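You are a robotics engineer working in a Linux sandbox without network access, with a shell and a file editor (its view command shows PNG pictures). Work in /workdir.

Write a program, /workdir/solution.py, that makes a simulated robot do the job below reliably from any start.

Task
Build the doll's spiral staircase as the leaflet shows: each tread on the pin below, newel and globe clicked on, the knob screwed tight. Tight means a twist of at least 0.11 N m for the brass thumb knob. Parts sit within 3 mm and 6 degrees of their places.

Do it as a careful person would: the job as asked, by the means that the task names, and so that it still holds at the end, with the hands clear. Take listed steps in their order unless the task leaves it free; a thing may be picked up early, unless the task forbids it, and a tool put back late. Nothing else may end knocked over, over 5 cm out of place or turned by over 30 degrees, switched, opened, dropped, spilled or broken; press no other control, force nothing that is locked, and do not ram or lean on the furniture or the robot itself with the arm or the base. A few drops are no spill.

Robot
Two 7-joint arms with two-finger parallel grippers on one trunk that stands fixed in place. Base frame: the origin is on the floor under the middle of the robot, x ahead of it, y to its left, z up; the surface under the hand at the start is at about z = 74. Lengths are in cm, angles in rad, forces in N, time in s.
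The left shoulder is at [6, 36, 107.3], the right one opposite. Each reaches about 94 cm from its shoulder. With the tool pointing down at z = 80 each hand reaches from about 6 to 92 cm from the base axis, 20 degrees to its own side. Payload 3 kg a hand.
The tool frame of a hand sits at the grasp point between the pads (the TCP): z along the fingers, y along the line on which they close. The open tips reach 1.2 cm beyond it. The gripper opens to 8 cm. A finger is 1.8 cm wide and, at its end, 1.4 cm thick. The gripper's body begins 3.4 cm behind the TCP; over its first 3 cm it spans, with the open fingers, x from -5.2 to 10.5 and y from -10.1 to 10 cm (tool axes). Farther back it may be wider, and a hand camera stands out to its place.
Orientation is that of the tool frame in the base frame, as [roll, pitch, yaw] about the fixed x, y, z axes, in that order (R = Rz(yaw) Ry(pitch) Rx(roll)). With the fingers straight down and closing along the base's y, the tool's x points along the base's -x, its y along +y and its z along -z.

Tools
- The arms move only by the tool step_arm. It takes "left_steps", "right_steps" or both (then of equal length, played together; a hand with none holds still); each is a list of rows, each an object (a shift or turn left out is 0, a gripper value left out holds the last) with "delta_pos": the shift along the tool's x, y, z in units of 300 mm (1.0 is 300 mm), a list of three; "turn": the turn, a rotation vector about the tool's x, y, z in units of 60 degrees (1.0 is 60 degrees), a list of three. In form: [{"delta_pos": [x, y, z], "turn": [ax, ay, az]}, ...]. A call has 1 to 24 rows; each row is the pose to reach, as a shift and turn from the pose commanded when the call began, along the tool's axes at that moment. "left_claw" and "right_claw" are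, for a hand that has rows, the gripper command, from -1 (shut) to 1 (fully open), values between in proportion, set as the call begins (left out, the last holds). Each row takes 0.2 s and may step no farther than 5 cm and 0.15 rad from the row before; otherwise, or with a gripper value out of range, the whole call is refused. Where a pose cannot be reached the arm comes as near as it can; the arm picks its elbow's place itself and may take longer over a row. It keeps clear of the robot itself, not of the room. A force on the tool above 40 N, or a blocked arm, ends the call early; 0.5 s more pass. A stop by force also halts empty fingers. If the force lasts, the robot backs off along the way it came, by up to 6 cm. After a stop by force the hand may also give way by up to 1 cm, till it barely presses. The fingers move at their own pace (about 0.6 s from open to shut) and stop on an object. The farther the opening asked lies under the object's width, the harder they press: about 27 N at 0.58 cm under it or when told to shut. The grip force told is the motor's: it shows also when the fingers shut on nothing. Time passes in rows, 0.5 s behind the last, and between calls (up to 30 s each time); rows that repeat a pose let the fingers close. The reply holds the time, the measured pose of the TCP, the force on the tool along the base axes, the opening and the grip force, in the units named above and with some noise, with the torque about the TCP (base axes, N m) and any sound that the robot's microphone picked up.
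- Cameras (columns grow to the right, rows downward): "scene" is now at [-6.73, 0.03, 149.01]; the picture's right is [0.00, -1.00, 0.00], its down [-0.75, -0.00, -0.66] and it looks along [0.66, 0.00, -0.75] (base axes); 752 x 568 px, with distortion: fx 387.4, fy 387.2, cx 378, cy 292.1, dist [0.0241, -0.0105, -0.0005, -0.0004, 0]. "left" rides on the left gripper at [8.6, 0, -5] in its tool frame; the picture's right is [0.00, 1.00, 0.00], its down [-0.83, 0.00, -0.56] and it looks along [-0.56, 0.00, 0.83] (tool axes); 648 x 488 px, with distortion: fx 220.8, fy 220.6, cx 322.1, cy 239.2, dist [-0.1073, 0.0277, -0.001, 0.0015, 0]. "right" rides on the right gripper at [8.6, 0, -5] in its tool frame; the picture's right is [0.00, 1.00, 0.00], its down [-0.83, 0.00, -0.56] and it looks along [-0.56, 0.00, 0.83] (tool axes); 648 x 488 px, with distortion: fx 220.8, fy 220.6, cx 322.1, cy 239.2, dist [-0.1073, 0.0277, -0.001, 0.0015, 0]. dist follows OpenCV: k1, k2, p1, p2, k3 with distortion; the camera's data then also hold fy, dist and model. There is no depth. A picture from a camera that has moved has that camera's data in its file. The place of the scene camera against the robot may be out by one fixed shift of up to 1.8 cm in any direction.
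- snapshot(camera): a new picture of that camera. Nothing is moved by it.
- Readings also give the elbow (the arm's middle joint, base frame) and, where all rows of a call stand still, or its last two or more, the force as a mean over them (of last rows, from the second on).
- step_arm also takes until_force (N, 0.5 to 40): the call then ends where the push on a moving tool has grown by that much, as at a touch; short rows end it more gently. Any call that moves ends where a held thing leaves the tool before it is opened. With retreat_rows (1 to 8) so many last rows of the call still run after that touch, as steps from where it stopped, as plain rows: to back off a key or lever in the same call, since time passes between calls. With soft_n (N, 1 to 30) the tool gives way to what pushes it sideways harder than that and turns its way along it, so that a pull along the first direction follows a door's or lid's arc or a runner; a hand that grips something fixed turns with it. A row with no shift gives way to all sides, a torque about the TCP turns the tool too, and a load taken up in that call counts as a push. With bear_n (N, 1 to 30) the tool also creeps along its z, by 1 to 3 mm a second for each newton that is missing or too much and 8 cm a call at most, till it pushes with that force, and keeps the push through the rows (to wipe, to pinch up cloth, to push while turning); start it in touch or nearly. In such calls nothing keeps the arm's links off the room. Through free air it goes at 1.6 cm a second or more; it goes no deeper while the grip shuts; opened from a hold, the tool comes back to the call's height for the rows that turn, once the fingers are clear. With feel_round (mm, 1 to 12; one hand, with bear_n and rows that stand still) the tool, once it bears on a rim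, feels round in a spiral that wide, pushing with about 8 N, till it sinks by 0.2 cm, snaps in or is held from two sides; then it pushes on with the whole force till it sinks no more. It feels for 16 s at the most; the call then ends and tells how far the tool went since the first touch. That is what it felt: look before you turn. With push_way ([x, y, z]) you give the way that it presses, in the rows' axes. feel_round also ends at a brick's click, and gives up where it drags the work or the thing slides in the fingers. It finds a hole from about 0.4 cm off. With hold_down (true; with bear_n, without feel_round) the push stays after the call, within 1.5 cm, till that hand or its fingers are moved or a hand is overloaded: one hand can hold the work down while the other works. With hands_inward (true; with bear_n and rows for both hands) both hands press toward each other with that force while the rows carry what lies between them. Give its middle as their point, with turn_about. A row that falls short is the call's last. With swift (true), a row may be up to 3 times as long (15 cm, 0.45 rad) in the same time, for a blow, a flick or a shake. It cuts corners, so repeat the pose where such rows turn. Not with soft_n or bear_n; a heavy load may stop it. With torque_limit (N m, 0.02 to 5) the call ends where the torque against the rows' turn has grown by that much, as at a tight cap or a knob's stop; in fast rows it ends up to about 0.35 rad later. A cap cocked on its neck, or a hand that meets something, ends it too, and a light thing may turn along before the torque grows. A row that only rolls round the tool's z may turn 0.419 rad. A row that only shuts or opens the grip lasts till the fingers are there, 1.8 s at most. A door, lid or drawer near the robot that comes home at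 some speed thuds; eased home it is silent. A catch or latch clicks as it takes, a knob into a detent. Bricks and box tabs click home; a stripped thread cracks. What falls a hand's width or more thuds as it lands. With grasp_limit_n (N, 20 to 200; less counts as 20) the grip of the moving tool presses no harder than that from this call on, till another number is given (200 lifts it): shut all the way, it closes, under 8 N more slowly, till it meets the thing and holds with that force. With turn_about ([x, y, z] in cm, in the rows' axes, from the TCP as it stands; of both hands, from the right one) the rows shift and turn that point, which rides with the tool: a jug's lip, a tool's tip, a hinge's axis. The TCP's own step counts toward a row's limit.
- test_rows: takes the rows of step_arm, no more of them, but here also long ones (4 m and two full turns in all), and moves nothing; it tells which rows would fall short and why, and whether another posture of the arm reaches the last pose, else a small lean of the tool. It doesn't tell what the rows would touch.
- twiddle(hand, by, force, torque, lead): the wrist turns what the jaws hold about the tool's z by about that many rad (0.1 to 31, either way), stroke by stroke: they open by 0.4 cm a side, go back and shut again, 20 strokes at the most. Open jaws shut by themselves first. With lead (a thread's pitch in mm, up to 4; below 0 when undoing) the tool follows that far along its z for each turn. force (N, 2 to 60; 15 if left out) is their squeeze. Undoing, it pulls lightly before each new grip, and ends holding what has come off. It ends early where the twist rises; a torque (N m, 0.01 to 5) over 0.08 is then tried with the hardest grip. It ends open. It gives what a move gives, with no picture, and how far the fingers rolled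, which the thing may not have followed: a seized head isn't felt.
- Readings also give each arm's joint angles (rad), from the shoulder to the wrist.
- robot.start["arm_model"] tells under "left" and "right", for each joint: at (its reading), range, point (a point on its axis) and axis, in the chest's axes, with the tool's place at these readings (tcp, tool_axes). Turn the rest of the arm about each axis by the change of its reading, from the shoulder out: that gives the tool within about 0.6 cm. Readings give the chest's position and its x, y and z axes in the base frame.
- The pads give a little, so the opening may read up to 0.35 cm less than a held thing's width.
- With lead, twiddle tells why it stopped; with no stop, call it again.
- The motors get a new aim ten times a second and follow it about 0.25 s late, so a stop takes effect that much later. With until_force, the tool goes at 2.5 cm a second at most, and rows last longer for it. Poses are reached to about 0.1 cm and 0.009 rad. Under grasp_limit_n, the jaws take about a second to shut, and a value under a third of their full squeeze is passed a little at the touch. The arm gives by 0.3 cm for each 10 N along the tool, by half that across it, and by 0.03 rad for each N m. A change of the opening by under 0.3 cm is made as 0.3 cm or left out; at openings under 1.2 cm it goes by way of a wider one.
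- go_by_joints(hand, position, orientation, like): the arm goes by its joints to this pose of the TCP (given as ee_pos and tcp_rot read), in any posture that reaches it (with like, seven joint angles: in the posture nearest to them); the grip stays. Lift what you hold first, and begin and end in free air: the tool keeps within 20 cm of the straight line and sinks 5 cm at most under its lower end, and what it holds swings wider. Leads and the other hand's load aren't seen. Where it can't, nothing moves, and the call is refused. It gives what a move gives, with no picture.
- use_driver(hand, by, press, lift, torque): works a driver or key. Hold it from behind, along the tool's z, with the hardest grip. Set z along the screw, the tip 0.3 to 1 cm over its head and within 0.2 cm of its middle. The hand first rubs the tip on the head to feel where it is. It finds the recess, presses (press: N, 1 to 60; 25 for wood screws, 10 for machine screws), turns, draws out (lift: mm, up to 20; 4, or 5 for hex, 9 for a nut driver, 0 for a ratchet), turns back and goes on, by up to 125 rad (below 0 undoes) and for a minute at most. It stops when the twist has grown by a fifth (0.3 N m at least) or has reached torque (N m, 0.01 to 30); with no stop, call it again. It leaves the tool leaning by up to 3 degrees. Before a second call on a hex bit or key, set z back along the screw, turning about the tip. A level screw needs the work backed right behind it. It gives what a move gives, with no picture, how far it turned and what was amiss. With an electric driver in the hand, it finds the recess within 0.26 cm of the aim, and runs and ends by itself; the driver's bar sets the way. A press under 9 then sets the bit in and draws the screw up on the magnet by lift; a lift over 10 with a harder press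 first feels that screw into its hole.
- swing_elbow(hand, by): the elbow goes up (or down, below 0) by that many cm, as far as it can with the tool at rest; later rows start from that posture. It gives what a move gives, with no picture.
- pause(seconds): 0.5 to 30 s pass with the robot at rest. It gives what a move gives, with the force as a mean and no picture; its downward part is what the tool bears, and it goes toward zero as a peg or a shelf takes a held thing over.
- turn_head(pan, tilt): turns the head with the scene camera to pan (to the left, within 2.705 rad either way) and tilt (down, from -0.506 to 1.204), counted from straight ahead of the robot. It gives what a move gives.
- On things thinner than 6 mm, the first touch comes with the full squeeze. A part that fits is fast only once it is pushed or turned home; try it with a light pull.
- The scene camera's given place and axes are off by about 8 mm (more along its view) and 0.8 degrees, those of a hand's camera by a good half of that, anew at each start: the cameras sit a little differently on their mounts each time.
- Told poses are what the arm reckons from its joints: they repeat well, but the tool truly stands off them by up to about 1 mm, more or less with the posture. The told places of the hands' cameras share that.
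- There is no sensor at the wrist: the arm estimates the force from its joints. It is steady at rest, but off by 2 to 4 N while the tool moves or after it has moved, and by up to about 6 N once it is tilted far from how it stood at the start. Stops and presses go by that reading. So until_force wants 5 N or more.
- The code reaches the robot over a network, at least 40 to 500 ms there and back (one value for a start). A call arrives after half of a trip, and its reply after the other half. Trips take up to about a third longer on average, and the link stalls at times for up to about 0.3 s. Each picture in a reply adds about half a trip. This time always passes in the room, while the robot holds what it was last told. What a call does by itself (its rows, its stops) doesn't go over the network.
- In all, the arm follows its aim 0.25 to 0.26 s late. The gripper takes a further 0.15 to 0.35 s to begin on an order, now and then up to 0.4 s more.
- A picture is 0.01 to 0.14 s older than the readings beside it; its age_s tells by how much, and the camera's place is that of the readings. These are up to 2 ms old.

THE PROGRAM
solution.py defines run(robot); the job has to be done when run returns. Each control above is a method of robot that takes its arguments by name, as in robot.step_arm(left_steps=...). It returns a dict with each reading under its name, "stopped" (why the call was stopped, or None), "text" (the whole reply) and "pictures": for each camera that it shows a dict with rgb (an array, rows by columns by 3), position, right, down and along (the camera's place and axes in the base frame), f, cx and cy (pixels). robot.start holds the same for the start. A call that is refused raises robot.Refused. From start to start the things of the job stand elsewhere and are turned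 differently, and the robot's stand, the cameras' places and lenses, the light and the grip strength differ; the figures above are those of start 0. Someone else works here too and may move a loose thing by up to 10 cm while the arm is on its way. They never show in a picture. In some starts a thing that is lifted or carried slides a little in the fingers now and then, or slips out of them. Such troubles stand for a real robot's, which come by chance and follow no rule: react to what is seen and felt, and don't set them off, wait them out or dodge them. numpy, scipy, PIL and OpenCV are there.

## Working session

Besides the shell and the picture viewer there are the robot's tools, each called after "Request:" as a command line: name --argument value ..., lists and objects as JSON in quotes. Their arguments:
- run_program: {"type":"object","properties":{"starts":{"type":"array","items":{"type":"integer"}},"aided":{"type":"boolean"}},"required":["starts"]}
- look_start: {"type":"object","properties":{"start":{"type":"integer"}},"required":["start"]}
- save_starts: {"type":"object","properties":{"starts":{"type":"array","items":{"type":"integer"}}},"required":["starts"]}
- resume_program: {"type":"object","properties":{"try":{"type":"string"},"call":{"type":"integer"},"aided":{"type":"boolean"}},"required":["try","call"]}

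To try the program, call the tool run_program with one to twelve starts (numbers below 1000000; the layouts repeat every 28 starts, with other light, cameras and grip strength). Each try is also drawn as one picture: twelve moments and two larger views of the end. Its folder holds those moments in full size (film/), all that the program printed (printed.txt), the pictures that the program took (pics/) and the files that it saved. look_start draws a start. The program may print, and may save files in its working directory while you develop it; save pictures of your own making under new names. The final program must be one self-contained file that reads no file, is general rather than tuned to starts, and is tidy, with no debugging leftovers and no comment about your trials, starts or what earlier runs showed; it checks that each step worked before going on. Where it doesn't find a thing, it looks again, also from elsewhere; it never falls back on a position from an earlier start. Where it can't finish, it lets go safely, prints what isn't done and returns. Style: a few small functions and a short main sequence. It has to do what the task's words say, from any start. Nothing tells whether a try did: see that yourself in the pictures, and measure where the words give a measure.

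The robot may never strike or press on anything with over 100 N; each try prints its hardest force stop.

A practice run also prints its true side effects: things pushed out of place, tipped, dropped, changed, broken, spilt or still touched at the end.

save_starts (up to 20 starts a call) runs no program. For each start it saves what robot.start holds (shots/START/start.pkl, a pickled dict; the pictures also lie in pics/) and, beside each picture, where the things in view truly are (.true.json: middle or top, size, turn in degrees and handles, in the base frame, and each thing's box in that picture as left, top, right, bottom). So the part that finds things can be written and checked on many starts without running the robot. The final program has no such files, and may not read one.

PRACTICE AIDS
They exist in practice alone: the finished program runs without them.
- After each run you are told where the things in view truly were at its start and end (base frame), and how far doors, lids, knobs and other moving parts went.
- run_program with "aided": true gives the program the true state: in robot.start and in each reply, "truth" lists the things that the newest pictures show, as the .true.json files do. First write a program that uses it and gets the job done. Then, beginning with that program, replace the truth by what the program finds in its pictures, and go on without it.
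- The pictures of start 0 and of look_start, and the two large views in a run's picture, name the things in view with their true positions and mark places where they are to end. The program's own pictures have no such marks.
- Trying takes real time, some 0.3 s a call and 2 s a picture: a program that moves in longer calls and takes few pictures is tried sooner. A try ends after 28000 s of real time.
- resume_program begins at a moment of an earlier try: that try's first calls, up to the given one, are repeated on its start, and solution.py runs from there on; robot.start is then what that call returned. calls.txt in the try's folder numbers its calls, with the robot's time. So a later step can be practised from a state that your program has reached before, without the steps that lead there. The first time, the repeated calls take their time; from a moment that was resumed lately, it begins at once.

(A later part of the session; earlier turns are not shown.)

```bash
cd /workdir; cat src/p6_arm.py src/p7_room.py
```

```text
# ---------------------------------------------------------------- arms

DOWN = about("x", 180)[:3, :3]
EASY_POSTURE = np.array([0.0, 0.2, 0.0, 1.9, 0.0, 1.0, 0.0])
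EMPTY = 0.15


def swing_and_twist(axes):
    """Splits a tool's attitude into a lean from straight down and a turn about the vertical."""
    hinge = np.cross(-UP, axes[:, 2])
    swing = unit(hinge) * np.arctan2(np.linalg.norm(hinge), -axes[2, 2])
    return swing, heading(turn(-swing) @ axes)


def eased(length):
    """Shares of a move that is `length` full-speed rows long, with a soft start and stop."""
    count = int(np.ceil(1.6 * length)) + 1
    return (1 - np.cos(np.linspace(0, np.pi, count + 1)[1:])) / 2


def line(start, goal, shares):
    spin = turn_vector(start[:3, :3].T @ goal[:3, :3])
    return [pose(start[:3, 3] + s * (goal[:3, 3] - start[:3, 3]), start[:3, :3] @ turn(s * spin))
            for s in shares]


def rows_from(start, path):
    steps = [inverse(start) @ goal for goal in path]
    return [{"delta_pos": (step[:3, 3] / 30).tolist(),
             "turn": (turn_vector(step[:3, :3]) / (np.pi / 3)).tolist()} for step in steps]


class Arm:
    """One arm: its readings, its kinematics, its moves and its camera."""

    def __init__(self, robot, hand):
        self.robot, self.hand = robot, hand
        self.mount, self.cast = np.zeros(6), np.ones(3)
        self.side = 1 if hand == "left" else -1
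        # The part in the fingers, its pose in the tool's frame, and the opening that frees it.
        self.load, self.held, self.wide = None, None, 8.0
        self.heard = ""
        model = robot.start["arm_model"][hand]
        chest = pose(robot.start["chest position"], np.transpose(robot.start["chest axes"]))
        self.rest, self.limits = np.array(model["at"]), np.array(model["range"])
        self.pivots = carry(chest, model["point"])
        self.hinges = unit(np.array(model["axis"]) @ chest[:3, :3].T)
        self.rest_tool = chest @ pose(model["tcp"], np.transpose(model["tool_axes"]))
        self.read(robot.start)

    def read(self, reply):
        angles = reply[self.hand + "_tcp_rot"]
        self.aim = self.pose = pose(reply[self.hand + "_ee_pos"], Rotation.from_euler("xyz", angles).as_matrix())
        self.joints = np.array(reply[self.hand + "_joint angles"])
        self.force = np.array(reply[self.hand + "_force"])
        self.opening = reply[self.hand + "_grip_width"]
        self.heard += reply["text"].partition("heard:")[2]
        if self.load and self.opening < EMPTY:
            name, self.load = self.load.model.name, None
            raise Trouble(f"the {name} has slipped out of the fingers")
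        return reply

    def call(self, control, **arguments):
        try:
            return self.read(getattr(self.robot, control)(**arguments))
        except self.robot.Refused as refusal:
            raise Trouble(f"the {self.hand} arm refused a move ({refusal})") from refusal

    def to_hold(self, target, height=0.0):
        """The tool's pose that puts the held part at, or some height over, a target."""
        return moved(target, height * UP) @ inverse(self.held)

    def forward(self, joints):
        """Tool poses, and the places and axes of the joints, for rows of joint angles."""
        frame = np.tile(np.eye(4), (len(joints), 1, 1))
        pivots, hinges = [], []
        for pivot, hinge, angle in zip(self.pivots, self.hinges, (joints - self.rest).T):
            pivots.append(frame[:, :3, :3] @ pivot + frame[:, :3, 3])
            hinges.append(frame[:, :3, :3] @ hinge)
            step = np.tile(np.eye(4), (len(joints), 1, 1))
            step[:, :3, :3] = turn(angle[:, None] * hinge)
            step[:, :3, 3] = pivot - step[:, :3, :3] @ pivot
            frame = frame @ step
        return frame @ self.rest_tool, np.stack(pivots, 1), np.stack(hinges, 1)

    def postures(self, goals):
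        """Elbow-up joint angles for tool poses, points along the forearm, and the reach to spare in cm."""
        goals = np.reshape(goals, (-1, 4, 4))
        joints = np.tile(EASY_POSTURE, (len(goals), 1))
        towards = goals[:, :3, 3] - 20 * goals[:, :3, 2] - self.pivots[0]
        joints[:, 0] = joints[:, 2] = np.arctan2(towards[:, 1], towards[:, 0]) * self.hinges[0, 2] / 2
        for _ in range(25):
            tools, pivots, hinges = self.forward(joints)
            error = np.c_[goals[:, :3, 3] - tools[:, :3, 3], 30 * np.cross(tools[:, :3, 2], goals[:, :3, 2])]
            pointing = hinges - (hinges @ tools[:, :3, 2:3]) * tools[:, None, :3, 2]
            effect = np.concatenate([np.cross(hinges, tools[:, None, :3, 3] - pivots), 30 * pointing], 2)
            effect = effect[:, :6]
            push = np.linalg.solve(effect.transpose(0, 2, 1) @ effect + 4 * np.eye(6), error[..., None])
            step = (effect @ push)[..., 0]
            joints[:, :6] += step / np.maximum(1, 2 * np.abs(step).max(1, keepdims=True))
            joints = np.clip(joints, *self.limits.T)
            joints[:, 3] = np.maximum(joints[:, 3], 0.5)
        tools, pivots, hinges = self.forward(joints)
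        roll = np.arctan2(np.sum(np.cross(tools[:, :3, 0], goals[:, :3, 0]) * hinges[:, 6], 1),
                          np.sum(tools[:, :3, 0] * goals[:, :3, 0], 1))
        middle = self.limits[6].mean()
        joints[:, 6] = middle + np.radians(wrap(np.degrees(roll - middle)))
        stretch = np.linalg.norm(self.pivots[3] - self.pivots[0]) + np.linalg.norm(self.pivots[4] - self.pivots[3])
        spare = stretch - np.linalg.norm(pivots[:, 4] - pivots[:, 0], axis=1) - np.linalg.norm(error, axis=1)
        to_limit = np.minimum(joints - self.limits[:, 0], self.limits[:, 1] - joints).min(1)
        forearm = np.linspace(pivots[:, 3], pivots[:, 4], 9, axis=1)
        side_plate = forearm[:, 4:] - self.side * hinges[:, 5:6] * np.linspace(3, 7.5, 5)[:, None]
        links = np.concatenate([forearm, side_plate], 1)
        return joints, links, np.minimum(spare, 15 * (to_limit - 0.1))

    def wound(self):
        """How far the shoulder has wound away from the planned posture, in rad."""
        return np.abs(self.joints - self.postures(self.pose)[0][0])[:3].max()

    def sweep(self, start, goal, count=None):
        """A straight path on which the wrist rolls the way that its joint allows."""
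        (swing, twist), (end_swing, end_twist) = swing_and_twist(start[:3, :3]), swing_and_twist(goal[:3, :3])
        joints = self.postures([start, goal])[0]
        roll = self.side * np.degrees(np.diff(joints[:, 6] - joints[:, 0])[0])
        roll += wrap(end_twist - twist - roll)
        angle = abs(np.radians(roll)) + np.linalg.norm(end_swing - swing)
        shares = np.linspace(0, 1, count + 1)[1:] if count else eased(max(apart(start, goal)[0] / 4.8, angle / 0.145))
        return [pose(start[:3, 3] + s * (goal[:3, 3] - start[:3, 3]),
                     turn(swing + s * (end_swing - swing)) @ about("z", twist + s * roll)[:3, :3] @ DOWN)
                for s in shares]

    def follow(self, path, opening=None, **options):
        """Runs through a path; the last reply tells if it was stopped."""
        if opening is not None:
            options[self.hand + "_claw"] = float(np.clip(opening / 4 - 1, -1, 1))
        for first in range(0, len(path), 24):
            chunk = path[first:first + 24]
            reply = self.call("step_arm", **{self.hand + "_steps": rows_from(self.aim, chunk)}, **options)
            distance, angle = apart(self.pose, chunk[-1])
            if reply["stopped"] or distance > 1.0:
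                break
            if distance < 0.15 and angle < 0.8:
                self.aim = line(chunk[-1], self.pose, [0.25])[0]
        return reply

    def run(self, path):
        """Runs through a path in free air; it must get to the end."""
        stopped = self.follow(path)["stopped"]
        distance, angle = apart(self.pose, path[-1])
        if stopped or distance > 0.5 or angle > 3:
            raise Trouble(f"the {self.hand} arm fell short on its way ({stopped or 'out of reach'})")

    def glide(self, goal, pace=4.5, **options):
        """Moves straight, by at most `pace` cm a row."""
        distance, angle = apart(self.pose, goal)
        return self.follow(line(self.aim, goal, eased(max(distance / pace, angle / 8))) + [goal], **options)

    def grip(self, opening):
        return self.follow([self.aim], opening)

    def view(self):
        reply = self.robot.snapshot(camera=self.hand)
        view = View(reply["pictures"][self.hand], self.hand, self.pose, self.opening)
        return view.correct(self.mount).balance(self.cast)




# ---------------------------------------------------------------- room to move

TABLE_Z, MAT_HEIGHT = 74.0, 0.9
MAT = np.array([(-21.2, -38.8), (10.1, 38.8)])
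# Middle and half size, in the tool's frame, of the gripper's body, its camera and the wrist.
BODY = [((0, 0, -7.2), (2.0, 10.2, 3.8)), ((0, 0, -9.5), (3.2, 10.2, 1.5)), ((-4.0, 0, -6.6), (1.3, 1.6, 1.8)),
        ((6.4, 0, -6.8), (4.4, 2.0, 2.2)), ((0, 0, -20), (4.6, 4.6, 9)), ((0, -6.5, -14), (3.5, 3.2, 3))]
LINK_RADIUS = 6.0


class Thing:
    """A part, and where it is thought to be."""

    def __init__(self, model, at, placed=False):
        self.model, self.pose, self.placed = model, at, placed

    @property
    def cloud(self):
        return carry(self.pose, self.model.cloud)

    @property
    def middle(self):
        return carry(self.pose, self.model.middle)


def box_corners(boxes):
    signs = np.array(list(itertools.product((-1, 1), repeat=3)))
    return np.concatenate([np.array(middle) + signs * half for middle, half in boxes])


def box_gaps(tools, boxes, points):
    """For each tool pose, the least distance between boxes that ride on it and some points."""
    middles, halves = np.float32(boxes).transpose(1, 0, 2)
    gaps = []
    for at in tools:
        local = np.float32((points - at[:3, 3]) @ at[:3, :3])
        x, y, z = local.T
        local = local[(np.abs(x - 2.7) < 11.2) & (np.abs(y) < 13.3) & (z < 4.3), None]
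        outside = np.maximum(np.abs(local - middles) - halves, 0)
        gaps.append(np.sqrt(np.einsum("ijk,ijk->ij", outside, outside).min(initial=9)))
    return np.array(gaps)


def ride(tools, points):
    """Points of the tool's frame, for each of several tool poses."""
    return points @ tools[:, :3, :3].transpose(0, 2, 1) + tools[:, None, :3, 3]


class Room:
    """The robot, the base of the staircase and the parts around it."""

    def __init__(self, robot):
        self.robot = robot
        self.arms = [Arm(robot, hand) for hand in HANDS]
        self.arms[0].other, self.arms[1].other = self.arms[::-1]
        self.floor, self.things, self.finished, self.known = None, [], [], {}

    def on_floor(self, point):
        return self.floor @ shift(*point)

    def level(self, points):
        """The height of the table, the mat or the floor under some points."""
        flat = carry(inverse(self.floor), points)[..., :2]
        on_mat = np.all((flat > MAT[0]) & (flat < MAT[1]), -1)
        below = np.where(chequer(flat) != 0, 0, FLOOR_HEIGHT - MAT_HEIGHT * on_mat)
        return self.floor[2, 3] - below

    def wall_gaps(self, points):
        """How far points are from the leaflet behind the floor, the back shelf and the side wall."""
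        x, y, z = np.moveaxis(carry(inverse(self.floor), points), -1, 0)
        leaflet = np.maximum.reduce([(12.5 + 0.42 * z - x) * 0.92, np.abs(y) - 26, z - 27.5])
        return np.minimum.reduce([leaflet, 32 - x, y + 68])

    def lacks(self, model):
        return KIT[model] - sum(thing.model is model for thing in self.things)

    def admit(self, thing):
        """Adds a part that was found, unless the kit has no more of them or its room is taken."""
        shared = [np.mean(cKDTree(other.cloud).query(thing.cloud)[0] < 0.45) for other in self.things]
        if self.lacks(thing.model) and max(shared, default=0) < 0.2:
            self.things.append(thing)

    def fixtures(self):
        """Points on the rod, the ring and the floor's rim."""
        along = np.linspace(-4, 4, 25)
        rim = np.array([point for a in along for b in (-4, 4) for point in ((a, b, 0), (b, a, 0))]) * [*SQUARE, 0]
        return carry(self.floor, np.concatenate([rim, ROD.cloud + ROD_FOOT, RING.cloud + RING_FOOT]))

    def obstacles(self, arm, skip):
        """Points on the base, the parked other hand and all parts but one."""
        clouds = [self.fixtures(), carry(self.parking(arm.other), box_corners(BODY))]
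        return np.concatenate(clouds + [thing.cloud for thing in self.things if thing is not skip])

    def threaded(self, at):
        """How far down the rod a part at some pose is; 0 if it is not on it."""
        x, y, z = (inverse(self.on_floor(ROD_FOOT)) @ at)[:3, 3]
        return max(ROD_LENGTH - z, 0) * (np.hypot(x, y) < 0.7)

    def margins(self, arm, tools, opening, grasped=None, with_load=True):
        """The gap round an arm and its reach to spare at tool poses; the fingers may be near a part to be grasped."""
        tools, fingers = np.array(tools), finger_boxes(opening)
        points = self.obstacles(arm, arm.load)
        _, links, spare = arm.postures(tools)
        tips, body = ride(tools, box_corners(fingers)), ride(tools, box_corners(BODY))
        tree = cKDTree(points)
        gaps = [box_gaps(tools, BODY + fingers, points),
                8 * (tips[..., 2] - self.level(tips) - 0.05).min(1), (body[..., 2] - self.level(body)).min(1),
                self.wall_gaps(np.concatenate([tips, body], 1)).min(1),
                np.minimum(self.wall_gaps(links), tree.query(links, distance_upper_bound=12)[0]).min(1) - LINK_RADIUS]
        if arm.load and with_load:
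            load = ride(tools @ arm.held, arm.load.model.cloud)
            gaps += [self.wall_gaps(load).min(1), tree.query(load, distance_upper_bound=4)[0].min(1)]
        if grasped:
            gaps.append(3 * box_gaps(tools, BODY + fingers, grasped.cloud))
        return np.minimum.reduce(gaps), spare

    def detours(self, arm, goal, lowest):
        """Ways up, across and down to a goal, the low and direct ones first."""
        start, home = arm.pose, arm.pivots[0] + [40, 0, 0]
        for height in np.arange(max(min(start[2, 3], goal[2, 3]), lowest), TABLE_Z + 46, 4):
            for pull in (0, 0.2, 0.6):
                tops = [moved(end, pull * (home - end[:3, 3]) * [1, 1, 0] + max(height - end[2, 3], 0) * UP)
                        for end in (start, goal)]
                yield [start, *tops, goal]

    def route(self, arm, goal):
        """A path to a goal that is clear of everything, if there is one."""
        hanging = 1 + goal[2, 3] - carry(goal @ arm.held, arm.load.model.cloud)[:, 2].min() if arm.load else 3.0
        end_gaps = self.margins(arm, [arm.pose, goal], arm.opening)[0]
        needed = [min(2.0, 0.7 * gap, gap - 0.1) for gap in (end_gaps[0], 9, end_gaps[1])]
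        direct = [[arm.pose, arm.pose, goal, goal]] if apart(arm.pose, goal)[0] < 25 else []
        for corners in itertools.chain(direct, self.detours(arm, goal, TABLE_Z + 10 + hanging)):
            legs = [(a, b, gap) for a, b, gap in zip(corners, corners[1:], needed) if max(apart(a, b)) > 0.01]
            if all(self.is_clear(arm, *leg) for leg in legs):
                return [step for a, b, _ in legs for step in arm.sweep(a, b)] + [goal]
        return None

    def travel(self, arm, goal):
        path = self.route(arm, goal)
        if not path:
            raise Trouble(f"no clear way for the {arm.hand} arm")
        arm.run(path)

    def is_clear(self, arm, start, end, gap):
        distance, angle = apart(start, end)
        gaps, spare = self.margins(arm, arm.sweep(start, end, int(distance / 2.5 + angle / 12) + 2), arm.opening)
        return gaps.min() >= gap and spare.min() > 0

    def parking(self, arm):
        return tool((61, self.floor[1, 3] + 46 * arm.side, TABLE_Z + 34), 180)

    def park(self, arm):
        """Takes a hand out of the way, to its own side, and sets its elbow back on top."""
        if apart(arm.pose, self.parking(arm))[0] > 1:
            self.travel(arm, self.parking(arm))
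        if arm.wound() > 0.35:
            arm.call("go_by_joints", hand=arm.hand, position=arm.pose[:3, 3].tolist(),
                     orientation=Rotation.from_matrix(arm.pose[:3, :3]).as_euler("xyz").tolist(),
                     like=arm.postures(arm.pose)[0][0].tolist())

    def ready(self, arm):
        """Gives an arm the table to itself, in the posture that its moves are planned with."""
        self.park(arm.other)
        if arm.wound() > 0.6:
            self.park(arm)
```

```bash
cd /workdir; cat src/p7s_search.py src/p8_plan.py
```

```text
# ---------------------------------------------------------------- finding the loose parts

CELL, LAYER, LAYERS, BORDER = 0.3, 0.5, 14, 22
SEARCHED = ((-26, 22), (-54, 54))
LEVEL = ((0.4, 0.4, 0.05), (FIXED, FIXED, 0.15))
KIT = {LANDING: 1, TREAD: 11, TOPIARY: 1, NEWEL: 1, KNOB: 1, GLOBE: 1, COLLAR: 1}
LEANS = {TOPIARY: (0, 90), NEWEL: (0, 90), KNOB: (0, 40, 90, 135), GLOBE: (0,), COLLAR: (0, 45, 90)}


def attitudes(model):
    """The ways in which a part can rest, with its middle over the origin."""
    if model.round:
        rests = [about("y", angle) for angle in LEANS[model]]
    else:
        hull, downs = ConvexHull(model.points).equations, [-UP]
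        depths = -(hull[:, :3] @ model.cloud.mean(0) + hull[:, 3])
        for normal, depth in zip(hull[:, :3], depths):
            if depth <= depths[hull[:, :3] @ normal > 0.95].min() and max(downs @ normal) < 0.95:
                downs.append(normal)
        rests = [pose(axes=Rotation.align_vectors([-UP], [down])[0].as_matrix()) for down in downs]
    for rest in rests:
        rest = moved(rest, -np.r_[carry(rest, model.middle)[:2], carry(rest, model.points)[:, 2].min()])
        for angle in range(0, 360, 15 if not model.round else 30 if lean(rest) > 1 else 360):
            yield about("z", angle) @ rest


def colour_volume(room, views):
    """Layers of cells over the ground, and for each colour how much each cell looks like it."""
    x, y = np.meshgrid(*(np.arange(*span, CELL) for span in SEARCHED), indexing="ij")
    ground = carry(room.floor, np.stack([x, y, 0 * x], -1))
    ground[..., 2] = room.level(ground)
    cells = np.concatenate([ground + (layer + 0.5) * LAYER * UP for layer in range(LAYERS)])
    sums, total = dict.fromkeys(COLOURS, 0.0), 1e-5
    for view in views:
        rows, cols = view.rgb.shape[:2]
        coarse = np.mgrid[4:cols:8, 4:rows:8].T
        clear = in_sight(view, view.eye + 30 * view.rays(coarse)).reshape(coarse.shape[:2])
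        clear = cv2.resize(cv2.erode(np.float32(clear), None), (cols, rows))
        pixels = view.project(cells)
        weight = sample(clear, pixels) / np.float32(np.sum((cells - view.eye) ** 2, -1))
        total = total + weight
        sums = {colour: sums[colour] + weight * sample(likeness(view.smooth, colour), pixels) for colour in COLOURS}
    volume = {colour: (sums[colour] / total).reshape(LAYERS, *x.shape) for colour in COLOURS}
    # Beside the mat a part may also stick out at the mat's height.
    beside = ground[..., 2] < ground[..., 2].min() + 0.1
    for values in volume.values():
        values[:-2] = np.maximum(values[:-2], values[2:] * beside)
    return cells.reshape(LAYERS, *ground.shape), volume


def resemblance(volume, model, attitude):
    """For each ground cell, how much more of the part's colours show within it than around it."""
    scores, shares = [], []
    for colour, inner in model.bulk.items():
        inner = carry(attitude, inner)
        around = (inner[:, None] + polar(0.9, np.arange(0, 360, 45))).reshape(-1, 3)
        around = thinned(around[cKDTree(inner[:, :2]).query(around[:, :2])[0] > 0.75], 0.9)
        rows, cols = np.array(volume[colour].shape[1:]) - 2 * BORDER
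        means = []
        for points in (inner, around):
            layers = np.clip(points[:, 2] // LAYER, 0, LAYERS - 1).astype(int)
            corners = np.clip(np.rint(points[:, :2] / CELL).astype(int) + BORDER, 0, 2 * BORDER)
            means.append(sum(volume[colour][layer, row:row + rows, col:col + cols]
                             for layer, (row, col) in zip(layers, corners)) / len(points))
        scores.append(means[0] - means[1])
        shares.append(len(inner))
    return np.average(scores, 0, shares)


def grounded(room, model, at):
    """A pose set down on the ground and, where it overhangs a step, also tipped over that."""
    cloud = carry(at, model.cloud)
    foot = cloud[cloud[:, 2] < cloud[:, 2].min() + 0.3]
    centre, levels = foot.mean(0), room.level(foot)
    slope = np.linalg.lstsq((foot - centre)[:, :2], levels - levels.mean(), rcond=0.1)[0]
    for tip in [np.zeros(3), np.cross([*slope, 0], UP)][:1 + (np.ptp(levels) > 0)]:
        tipped = pose(centre, turn(tip)) @ pose(-centre) @ at
        cloud = carry(tipped, model.cloud)
        yield moved(tipped, (room.level(cloud) - cloud[:, 2]).max() * UP)


def candidates(room, ground, volume, model, rests):
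    """Likely spots for a part, the likeliest first, each with its score and some rough poses."""
    scores = np.float32([resemblance(volume, model, rest) for rest in rests])
    best = scores.max(0) * (room.wall_gaps(ground) > 0)
    leans = np.round([lean(rest) for rest in rests])
    while best.max() > 0.1:
        distance = np.linalg.norm(ground - ground[np.unravel_index(best.argmax(), best.shape)], axis=2)
        near = distance < 2.6
        local = scores[:, near]
        ranked = np.argsort(-local.max(1))[:len(rests) if model.round else 16]
        chosen = [k for angle in np.unique(leans) for k in ranked[leans[ranked] == angle][:4]]
        rough = [pose(ground[near][local[k].argmax()], room.floor[:3, :3]) @ rests[k] for k in chosen]
        yield best.max(), [at for guess in rough for at in grounded(room, model, guess)]
        best[distance < (2.6 if model.round else 4.5)] = 0


def best_of(views, model, guesses, reaches):
    return max([fit(views, model, guess, (0.8, 0.3), reaches) for guess in guesses], key=lambda found: found[1])


def best_fit(room, views, model, guesses):
    """The best outline fit from several rough poses; a part that stands flat is set level."""
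    middle = carry(guesses[0], model.middle[None])
    views = [view for view in views if in_sight(view, middle)[0]]
    views = sorted(views, key=lambda view: np.linalg.norm(view.eye - middle))[:7]
    at, _ = best_of(views[:4], model, guesses, WIDE[1:5])
    # The balusters can also match one place too far round.
    at, quality = best_of(views, model, [at @ about("z", angle) for angle in ((0,) if model.round else (-7, 0, 7))], WIDE[2:])
    if model is GLOBE:
        at = pose(carry(at, model.middle) - model.middle)
    if model is COLLAR and lean(at) > 90:
        at = at @ pose(2 * model.middle) @ about("x", 180)
    flat, *overhanging = grounded(room, model, pose(at[:3, 3]) @ about("z", heading(at)))
    if lean(at) < (5 if overhanging else 20) and apart(at, flat)[0] < 0.6:
        return fit(views, model, flat, LEVEL, WIDE[2:])
    return at, quality


def find_parts(room, views):
    """Adds to the room's things the parts of the kit that it lacks, as far as the views show them."""
    cells, colours = colour_volume(room, views)
    for fallen in (False, False, True):
        known = np.concatenate([room.fixtures()] + [thing.cloud for thing in room.things])
        free = cKDTree(known).query(cells, distance_upper_bound=1.2)[0] > 1.2
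        volume = {colour: np.pad(values * free, [(0, 0)] + [(BORDER, BORDER)] * 2, "edge") for colour, values in colours.items()}
        offers = []
        for model in filter(room.lacks, KIT):
            rests = [rest for rest in attitudes(model) if fallen or model.round or lean(rest) < 1]
            spots = candidates(room, cells[0] - LAYER / 2 * UP, volume, model, rests)
            for score, guesses in itertools.islice(spots, room.lacks(model) + 3):
                at, quality = best_fit(room, views, model, guesses)
                offers += [(quality + score / 2, Thing(model, at))] * int(quality > GOOD_FIT)
        for _, thing in sorted(offers, key=lambda offer: -offer[0]):
            room.admit(thing)


# Where the hand cameras look from, in the floor's frame and mirrored for the right hand: x, y, z, facing, tilt.
LOOKOUTS = [(-25, 38, 24, 180, 0), (-12, 38, 24, 180, 0), (-2, 32, 24, 180, 0), (-12, 19, 24, 180, 0),
            (-25, 19, 24, 180, 0), (-28, 2, 22, 180, 0), (-18, 4, 21, 170, 0), (-18, 0, 34, 180, 25),
            (-6, 18, 34, 110, 30), (-2, 21, 21, 95, 5)]
MORE_LOOKOUTS = [(-30, 48, 22, 170, 10), (-16, 50, 22, 170, 10), (-3, 46, 22, 170, 0), (2, 36, 22, 110, 15),
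                 (-14, 30, 22, 150, 25), (-22, 26, 20, 120, 25), (-24, 8, 19, 180, 20), (-8, 10, 34, 180, 15)]


def survey(room, lookouts):
    """Pictures from those lookouts that each hand can reach."""
    views = []
    for arm in room.arms:
        room.ready(arm)
        arm.grip(8)
        for x, y, z, facing, tilt in lookouts:
            goal = room.floor @ tool((x, arm.side * y, z), arm.side * facing, tilt) @ shift(*-CAMERA)
            route = np.min(room.margins(arm, [goal], 8)) > 2.5 and room.route(arm, goal)
            if route:
                arm.run(route)
                views.append(arm.view())
    return views


def take_stock(room, place=None, views=()):
    """Finds all the loose parts anew; one may be on its way into a place."""
    views = list(views) or survey(room, LOOKOUTS)
    for more in ([], MORE_LOOKOUTS):
        views += survey(room, more) if more else []
        room.things = [thing for thing in room.things if thing.placed]
        if place:
            at, quality = best_fit(room, views, place.model, place.on_the_way())
            if quality > GOOD_FIT + 0.05 and np.linalg.norm((at - place.pose)[:2, 3]) < 0.6:
                room.admit(Thing(place.model, at))
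        find_parts(room, views)
        if not any(map(room.lacks, KIT)):
            break


def find_floor(room):
    """Draws the hands back and finds the floor roughly, turning the head if need be."""
    for arm in room.arms:
        arm.glide(moved(arm.pose, max(TABLE_Z + 34 - arm.pose[2, 3], 0) * UP))
        arm.run(arm.sweep(arm.pose, tool((52, 42 * arm.side, TABLE_Z + 34), 180)))
    for pan in (0.0, 0.5, -0.5):
        room.robot.turn_head(pan=pan, tilt=0.85)
        score, floor = spot_floor(View(room.robot.snapshot(camera="scene")["pictures"]["scene"]), TABLE_Z)
        if score > 0.3:
            return floor
    raise Trouble("the chequered floor is not in sight")


def get_bearings(room):
    """Finds the floor, calibrates the hand cameras on it and finds the parts."""
    room.floor = find_floor(room)
    views = survey(room, LOOKOUTS)
    room.floor, mounts = calibrate(views, TABLE_Z)
    for arm in room.arms:
        own = [view for view in views if view.hand == arm.hand]
        arm.mount, arm.cast = mounts[arm.hand], colour_cast(own, room.floor)
        for view in own:
            view.balance(arm.cast)
    take_stock(room, views=views)




# ---------------------------------------------------------------- choosing a grasp

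LOOK_HEIGHT = 7.0
CLICKING = (NEWEL, GLOBE)
# Scores of a grasp: about the gap round the hand in cm, and up to 1 more for reach to spare.
SCANT, AMPLE = 1.2, 2.1


class Grasp:
    """Where the tool sits on a part, how wide the part is there, and how unwelcome that hold is."""

    def __init__(self, kind, site, tilt, back, width, cost):
        self.pose = site @ tool((0, 0, 0), 0, tilt) @ shift(z=-back)
        self.kind, self.tilt, self.width, self.cost = kind, tilt, width, cost
        self.opening = width + 1.7


def rail_grasps(degrees):
    site = about("z", degrees) @ shift(RAIL_RADIUS - 0.05, 0, rail_height(min(degrees, 30)) - 0.1)
    return [Grasp("rail", site @ about("z", facing), tilt, 0.0, 0.36, abs(tilt - 35) / 150)
            for facing in (-90, 90) for tilt in (-55, -45, -30, -15, 0, 15, 30, 45, 55, 65)]


def hub_grasps(degrees):
    square = [Grasp("hub", about("z", degrees + facing) @ shift(z=1.1), tilt, 0.6, 1.84, 0.8)
              for facing in (0, 180) for tilt in range(-60, 61, 20)]
    return square + [Grasp("hub", about("z", degrees + facing) @ shift(z=1.35), tilt, 0.6, 1.84, 1.2)
                     for facing in (-35, 35, 145, 215) for tilt in (-25, 0, 25)]


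def waist_grasps(height, width, backs):
    return [Grasp("waist", shift(z=height), tilt, back, width, abs(tilt) / 50 + back / 2)
            for tilt in range(-90, 91, 15) for back in backs]


GRASPS = {TREAD: rail_grasps(22.5) + hub_grasps(15),
          LANDING: rail_grasps(22.5) + rail_grasps(37.5) + hub_grasps(30),
          TOPIARY: waist_grasps(2.9, 2.36, (0, 0.7)), NEWEL: waist_grasps(4.1, 1.22, (0, 0.8)),
          GLOBE: waist_grasps(0.95, 1.74, (0.5, 0.8)), COLLAR: waist_grasps(1.0, 1.76, (0.5, 0.8)) + waist_grasps(1.5, 1.76, (0.4,)),
          KNOB: waist_grasps(0.85, 2.42, (0.55,)) + waist_grasps(1.15, 2.42, (0.78,))}
GRASPS = {model: sorted(grasps, key=lambda grasp: grasp.cost) for model, grasps in GRASPS.items()}


def backed(at, distance):
    """A tool's pose drawn between up and back, the way that open fingers slide off a part."""
    return moved(at, distance * unit(UP - at[2, 1] * at[:3, 1] - 0.5 * at[:3, 2]))


def ease(room, arm, thing, grasp, at, rise=0.0):
    """How roomy a grasp is on a part at a pose, and that pose, turned as suits best if the part is round.

    The hand must also be free while it lifts the part by `rise`.
    """
    key = (arm, thing, grasp, at.tobytes(), rise, room.things is room.finished)
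    if key in room.known:
        return room.known[key]
    options = at @ np.array([about("z", angle) for angle in range(0, 360, 15 if thing.model.round else 360)])
    tools = options @ grasp.pose
    others = copy.copy(room)
    others.things = [other for other in room.things if other is not thing]
    stages = [backed(t, height) for height in (0, 3, LOOK_HEIGHT) for t in tools]
    stages += [moved(t, height * UP) for height in np.arange(rise, 2, -4) for t in tools]
    margins = others.margins(arm, stages, grasp.opening, Thing(thing.model, at))
    gap, spare = np.reshape(margins, (2, -1, len(options))).min(1)
    score = np.minimum(gap, 1.5) + np.minimum(spare, 6) / 6 + 0.05 * np.minimum(gap, 3) + 0.01 * np.minimum(spare, 15)
    score -= 0.04 * max(-arm.side * at[1, 3] - 13, 0)
    score[(gap < 0.35) | (spare < 0.5)] = -np.inf
    room.known[key] = score.max(), options[score.argmax()]
    return room.known[key]


class Plan:
    """One arm taking one part from its start to a target."""

    def __init__(self, score, arm, thing, grasp, start, place, target):
        self.score, self.arm, self.thing, self.grasp = score, arm, thing, grasp
        self.start, self.place, self.target = start, place, target


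def score_of(plan):
    return plan.score if plan else -np.inf


class Place:
    """Where a part is to go, the pin, ring or rod that guides it there, and the grasps that suit."""

    def __init__(self, room, model, at, guide=None, allowed=lambda grasp: True):
        self.room, self.model, self.pose, self.guide = room, model, at, guide
        self.grasps = list(filter(allowed, GRASPS[model]))
        self.rise = carry(guide.pose, guide.model.points)[:, 2].max() - at[2, 3] if guide else 0.0
        self.clicked = False

    def loose(self):
        """The parts that could go here."""
        return [thing for thing in self.room.things if thing.model is self.model and not thing.placed]

    def holds(self, thing):
        """Whether a part sits in this place, and has clicked on if it is of that kind."""
        distance, angle = apart(thing.pose, self.pose)
        if self.model in CLICKING:
            return self.clicked and distance < 0.7
        return distance < 0.45 and (lean(thing.pose) if self.model.round else angle) < 5

    def on_the_way(self):
        """Rough poses of a part that was lost on its way down into this place."""
        return [self.pose @ shift(z=height) @ about("z", angle) for height in np.arange(0, self.rise, 0.8)
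                for angle in ((0,) if self.model.round else (0, -12, 12))]

    def plan(self, things):
        """The roomiest way to bring one of some like parts here, if there is any."""
        best = None
        for grasp, arm in itertools.product(self.grasps, self.room.arms):
            if best and best.score > 2.5 - grasp.cost:
                break
            for thing in things:
                at_start, start = ease(self.room, arm, thing, grasp, thing.pose, self.room.threaded(thing.pose))
                if 0.9 * at_start + 0.28 - grasp.cost > score_of(best):
                    at_target, target = ease(self.room, arm, things[0], grasp, self.pose, self.rise + 1)
                    score = 0.8 * min(at_start, at_target) + 0.1 * (at_start + at_target) - grasp.cost
                    if score > score_of(best):
                        best = Plan(score, arm, thing, grasp, start, self, target)
        return best


def standing_places(room, model, count):
    """Upright poses for a part at some well-spaced spots on the mat, the emptiest first."""
    spots = carry(room.floor, [(x, y, MAT_HEIGHT - FLOOR_HEIGHT) for x in (-15.5, -11, -6, 0) for y in range(-30, 31, 3)
                               if x < -15 or abs(y) > 17])
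    loads = [arm.load for arm in room.arms]
    taken = np.concatenate([room.fixtures()] + [thing.cloud for thing in room.things if thing not in loads])
    space = cKDTree(taken[:, :2]).query(spots[:, :2])[0]
    chosen = []
    for index in np.argsort(-np.minimum(space, 13) + 0.03 * np.abs(spots[:, 1] - room.floor[1, 3])):
        if space[index] > (3.5 if model.round else 5.5) and all(np.linalg.norm(spots[index] - spot) > 10 for spot in chosen):
            chosen.append(spots[index])
    return [pose(spot) @ about("z", angle) @ shift(*-model.middle[:2])
            for spot in chosen[:count] for angle in range(0, 360, 45)]


def plan_stopover(room, things, onward):
    """A way to stand one of some like parts on the mat, at a spot that `onward` scores well."""
    model, best = things[0].model, None
    spots = [(onward(Thing(model, at)), at) for at in standing_places(room, model, 4)[::8 if model.round else 1]]
    for score, at in sorted(spots, key=lambda spot: -spot[0])[:8]:
        if score <= score_of(best):
            break
        plan = Place(room, model, at).plan(things)
        if plan:
            plan.score = min(plan.score + 0.5, score)
            best = max(best, plan, key=score_of)
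    return best


def plan_way(room, things, place):
    """The best way to bring one of some like parts to a place: directly, or by a stopover on the mat."""
    direct = place.plan(things)
    if score_of(direct) > 0.9:
        return direct
    stopover = plan_stopover(room, things, lambda thing: score_of(place.plan([thing])))
    return stopover if score_of(stopover) > score_of(direct) + 0.3 else direct


def access(room, thing):
    """How roomy it will be to pick a part up once the staircase stands, up to a score that is ample."""
    finished, best, ample = copy.copy(room), -1.0, AMPLE - 0.5 * thing.model.round
    finished.things = room.finished
    for grasp, arm in itertools.product(GRASPS[thing.model], room.arms):
        if best < ample and grasp.cost < 0.9:
            best = max(best, ease(finished, arm, thing, grasp, thing.pose)[0] - grasp.cost)
    return min(best, ample)


def plan_aside(room, thing):
    """A way to move a part to a spot where it will be easy to get at."""
    def roomy(stood):
        return access(room, stood) if access(room, stood) > SCANT + 0.2 else -np.inf

    return plan_stopover(room, [thing], roomy)


def choose(room, place):
    """The next move toward filling a place; parts that the staircase would shut in go first."""
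    if not place.loose():
        raise Trouble(f"no loose {place.model.name} is in sight")
    room.known.clear()
    threaded = [thing for thing in place.loose() if room.threaded(thing.pose)]
    plan = plan_way(room, threaded, place) if threaded else None
    later = {thing: access(room, thing) for thing in room.things if not thing.placed}
    others = [thing for thing in later if thing.model is not place.model]
    for thing in others:
        if not plan and later[thing] < SCANT and thing.model in (LANDING, COLLAR, KNOB):
            aside = plan_aside(room, thing)
            plan = aside if score_of(aside) > later[thing] + 0.6 else None
    if plan:
        return plan
    for low, high in ((-1, SCANT), (SCANT, AMPLE), (AMPLE, np.inf)):
        things = [thing for thing in place.loose() if low <= later[thing] < high]
        if things and score_of(plan) < 0.9:
            plan = max(plan, plan_way(room, things, place), key=score_of)
    nearness = {thing: min(np.linalg.norm(thing.middle - mine.middle) for mine in place.loose()) for thing in others}
    for neighbour in sorted(others, key=nearness.get):
        if not plan and nearness[neighbour] < 12:
            plan = plan_aside(room, neighbour)
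    if not plan:
        raise Trouble(f"the fingers cannot get at the {place.model.name}")
    return plan
```

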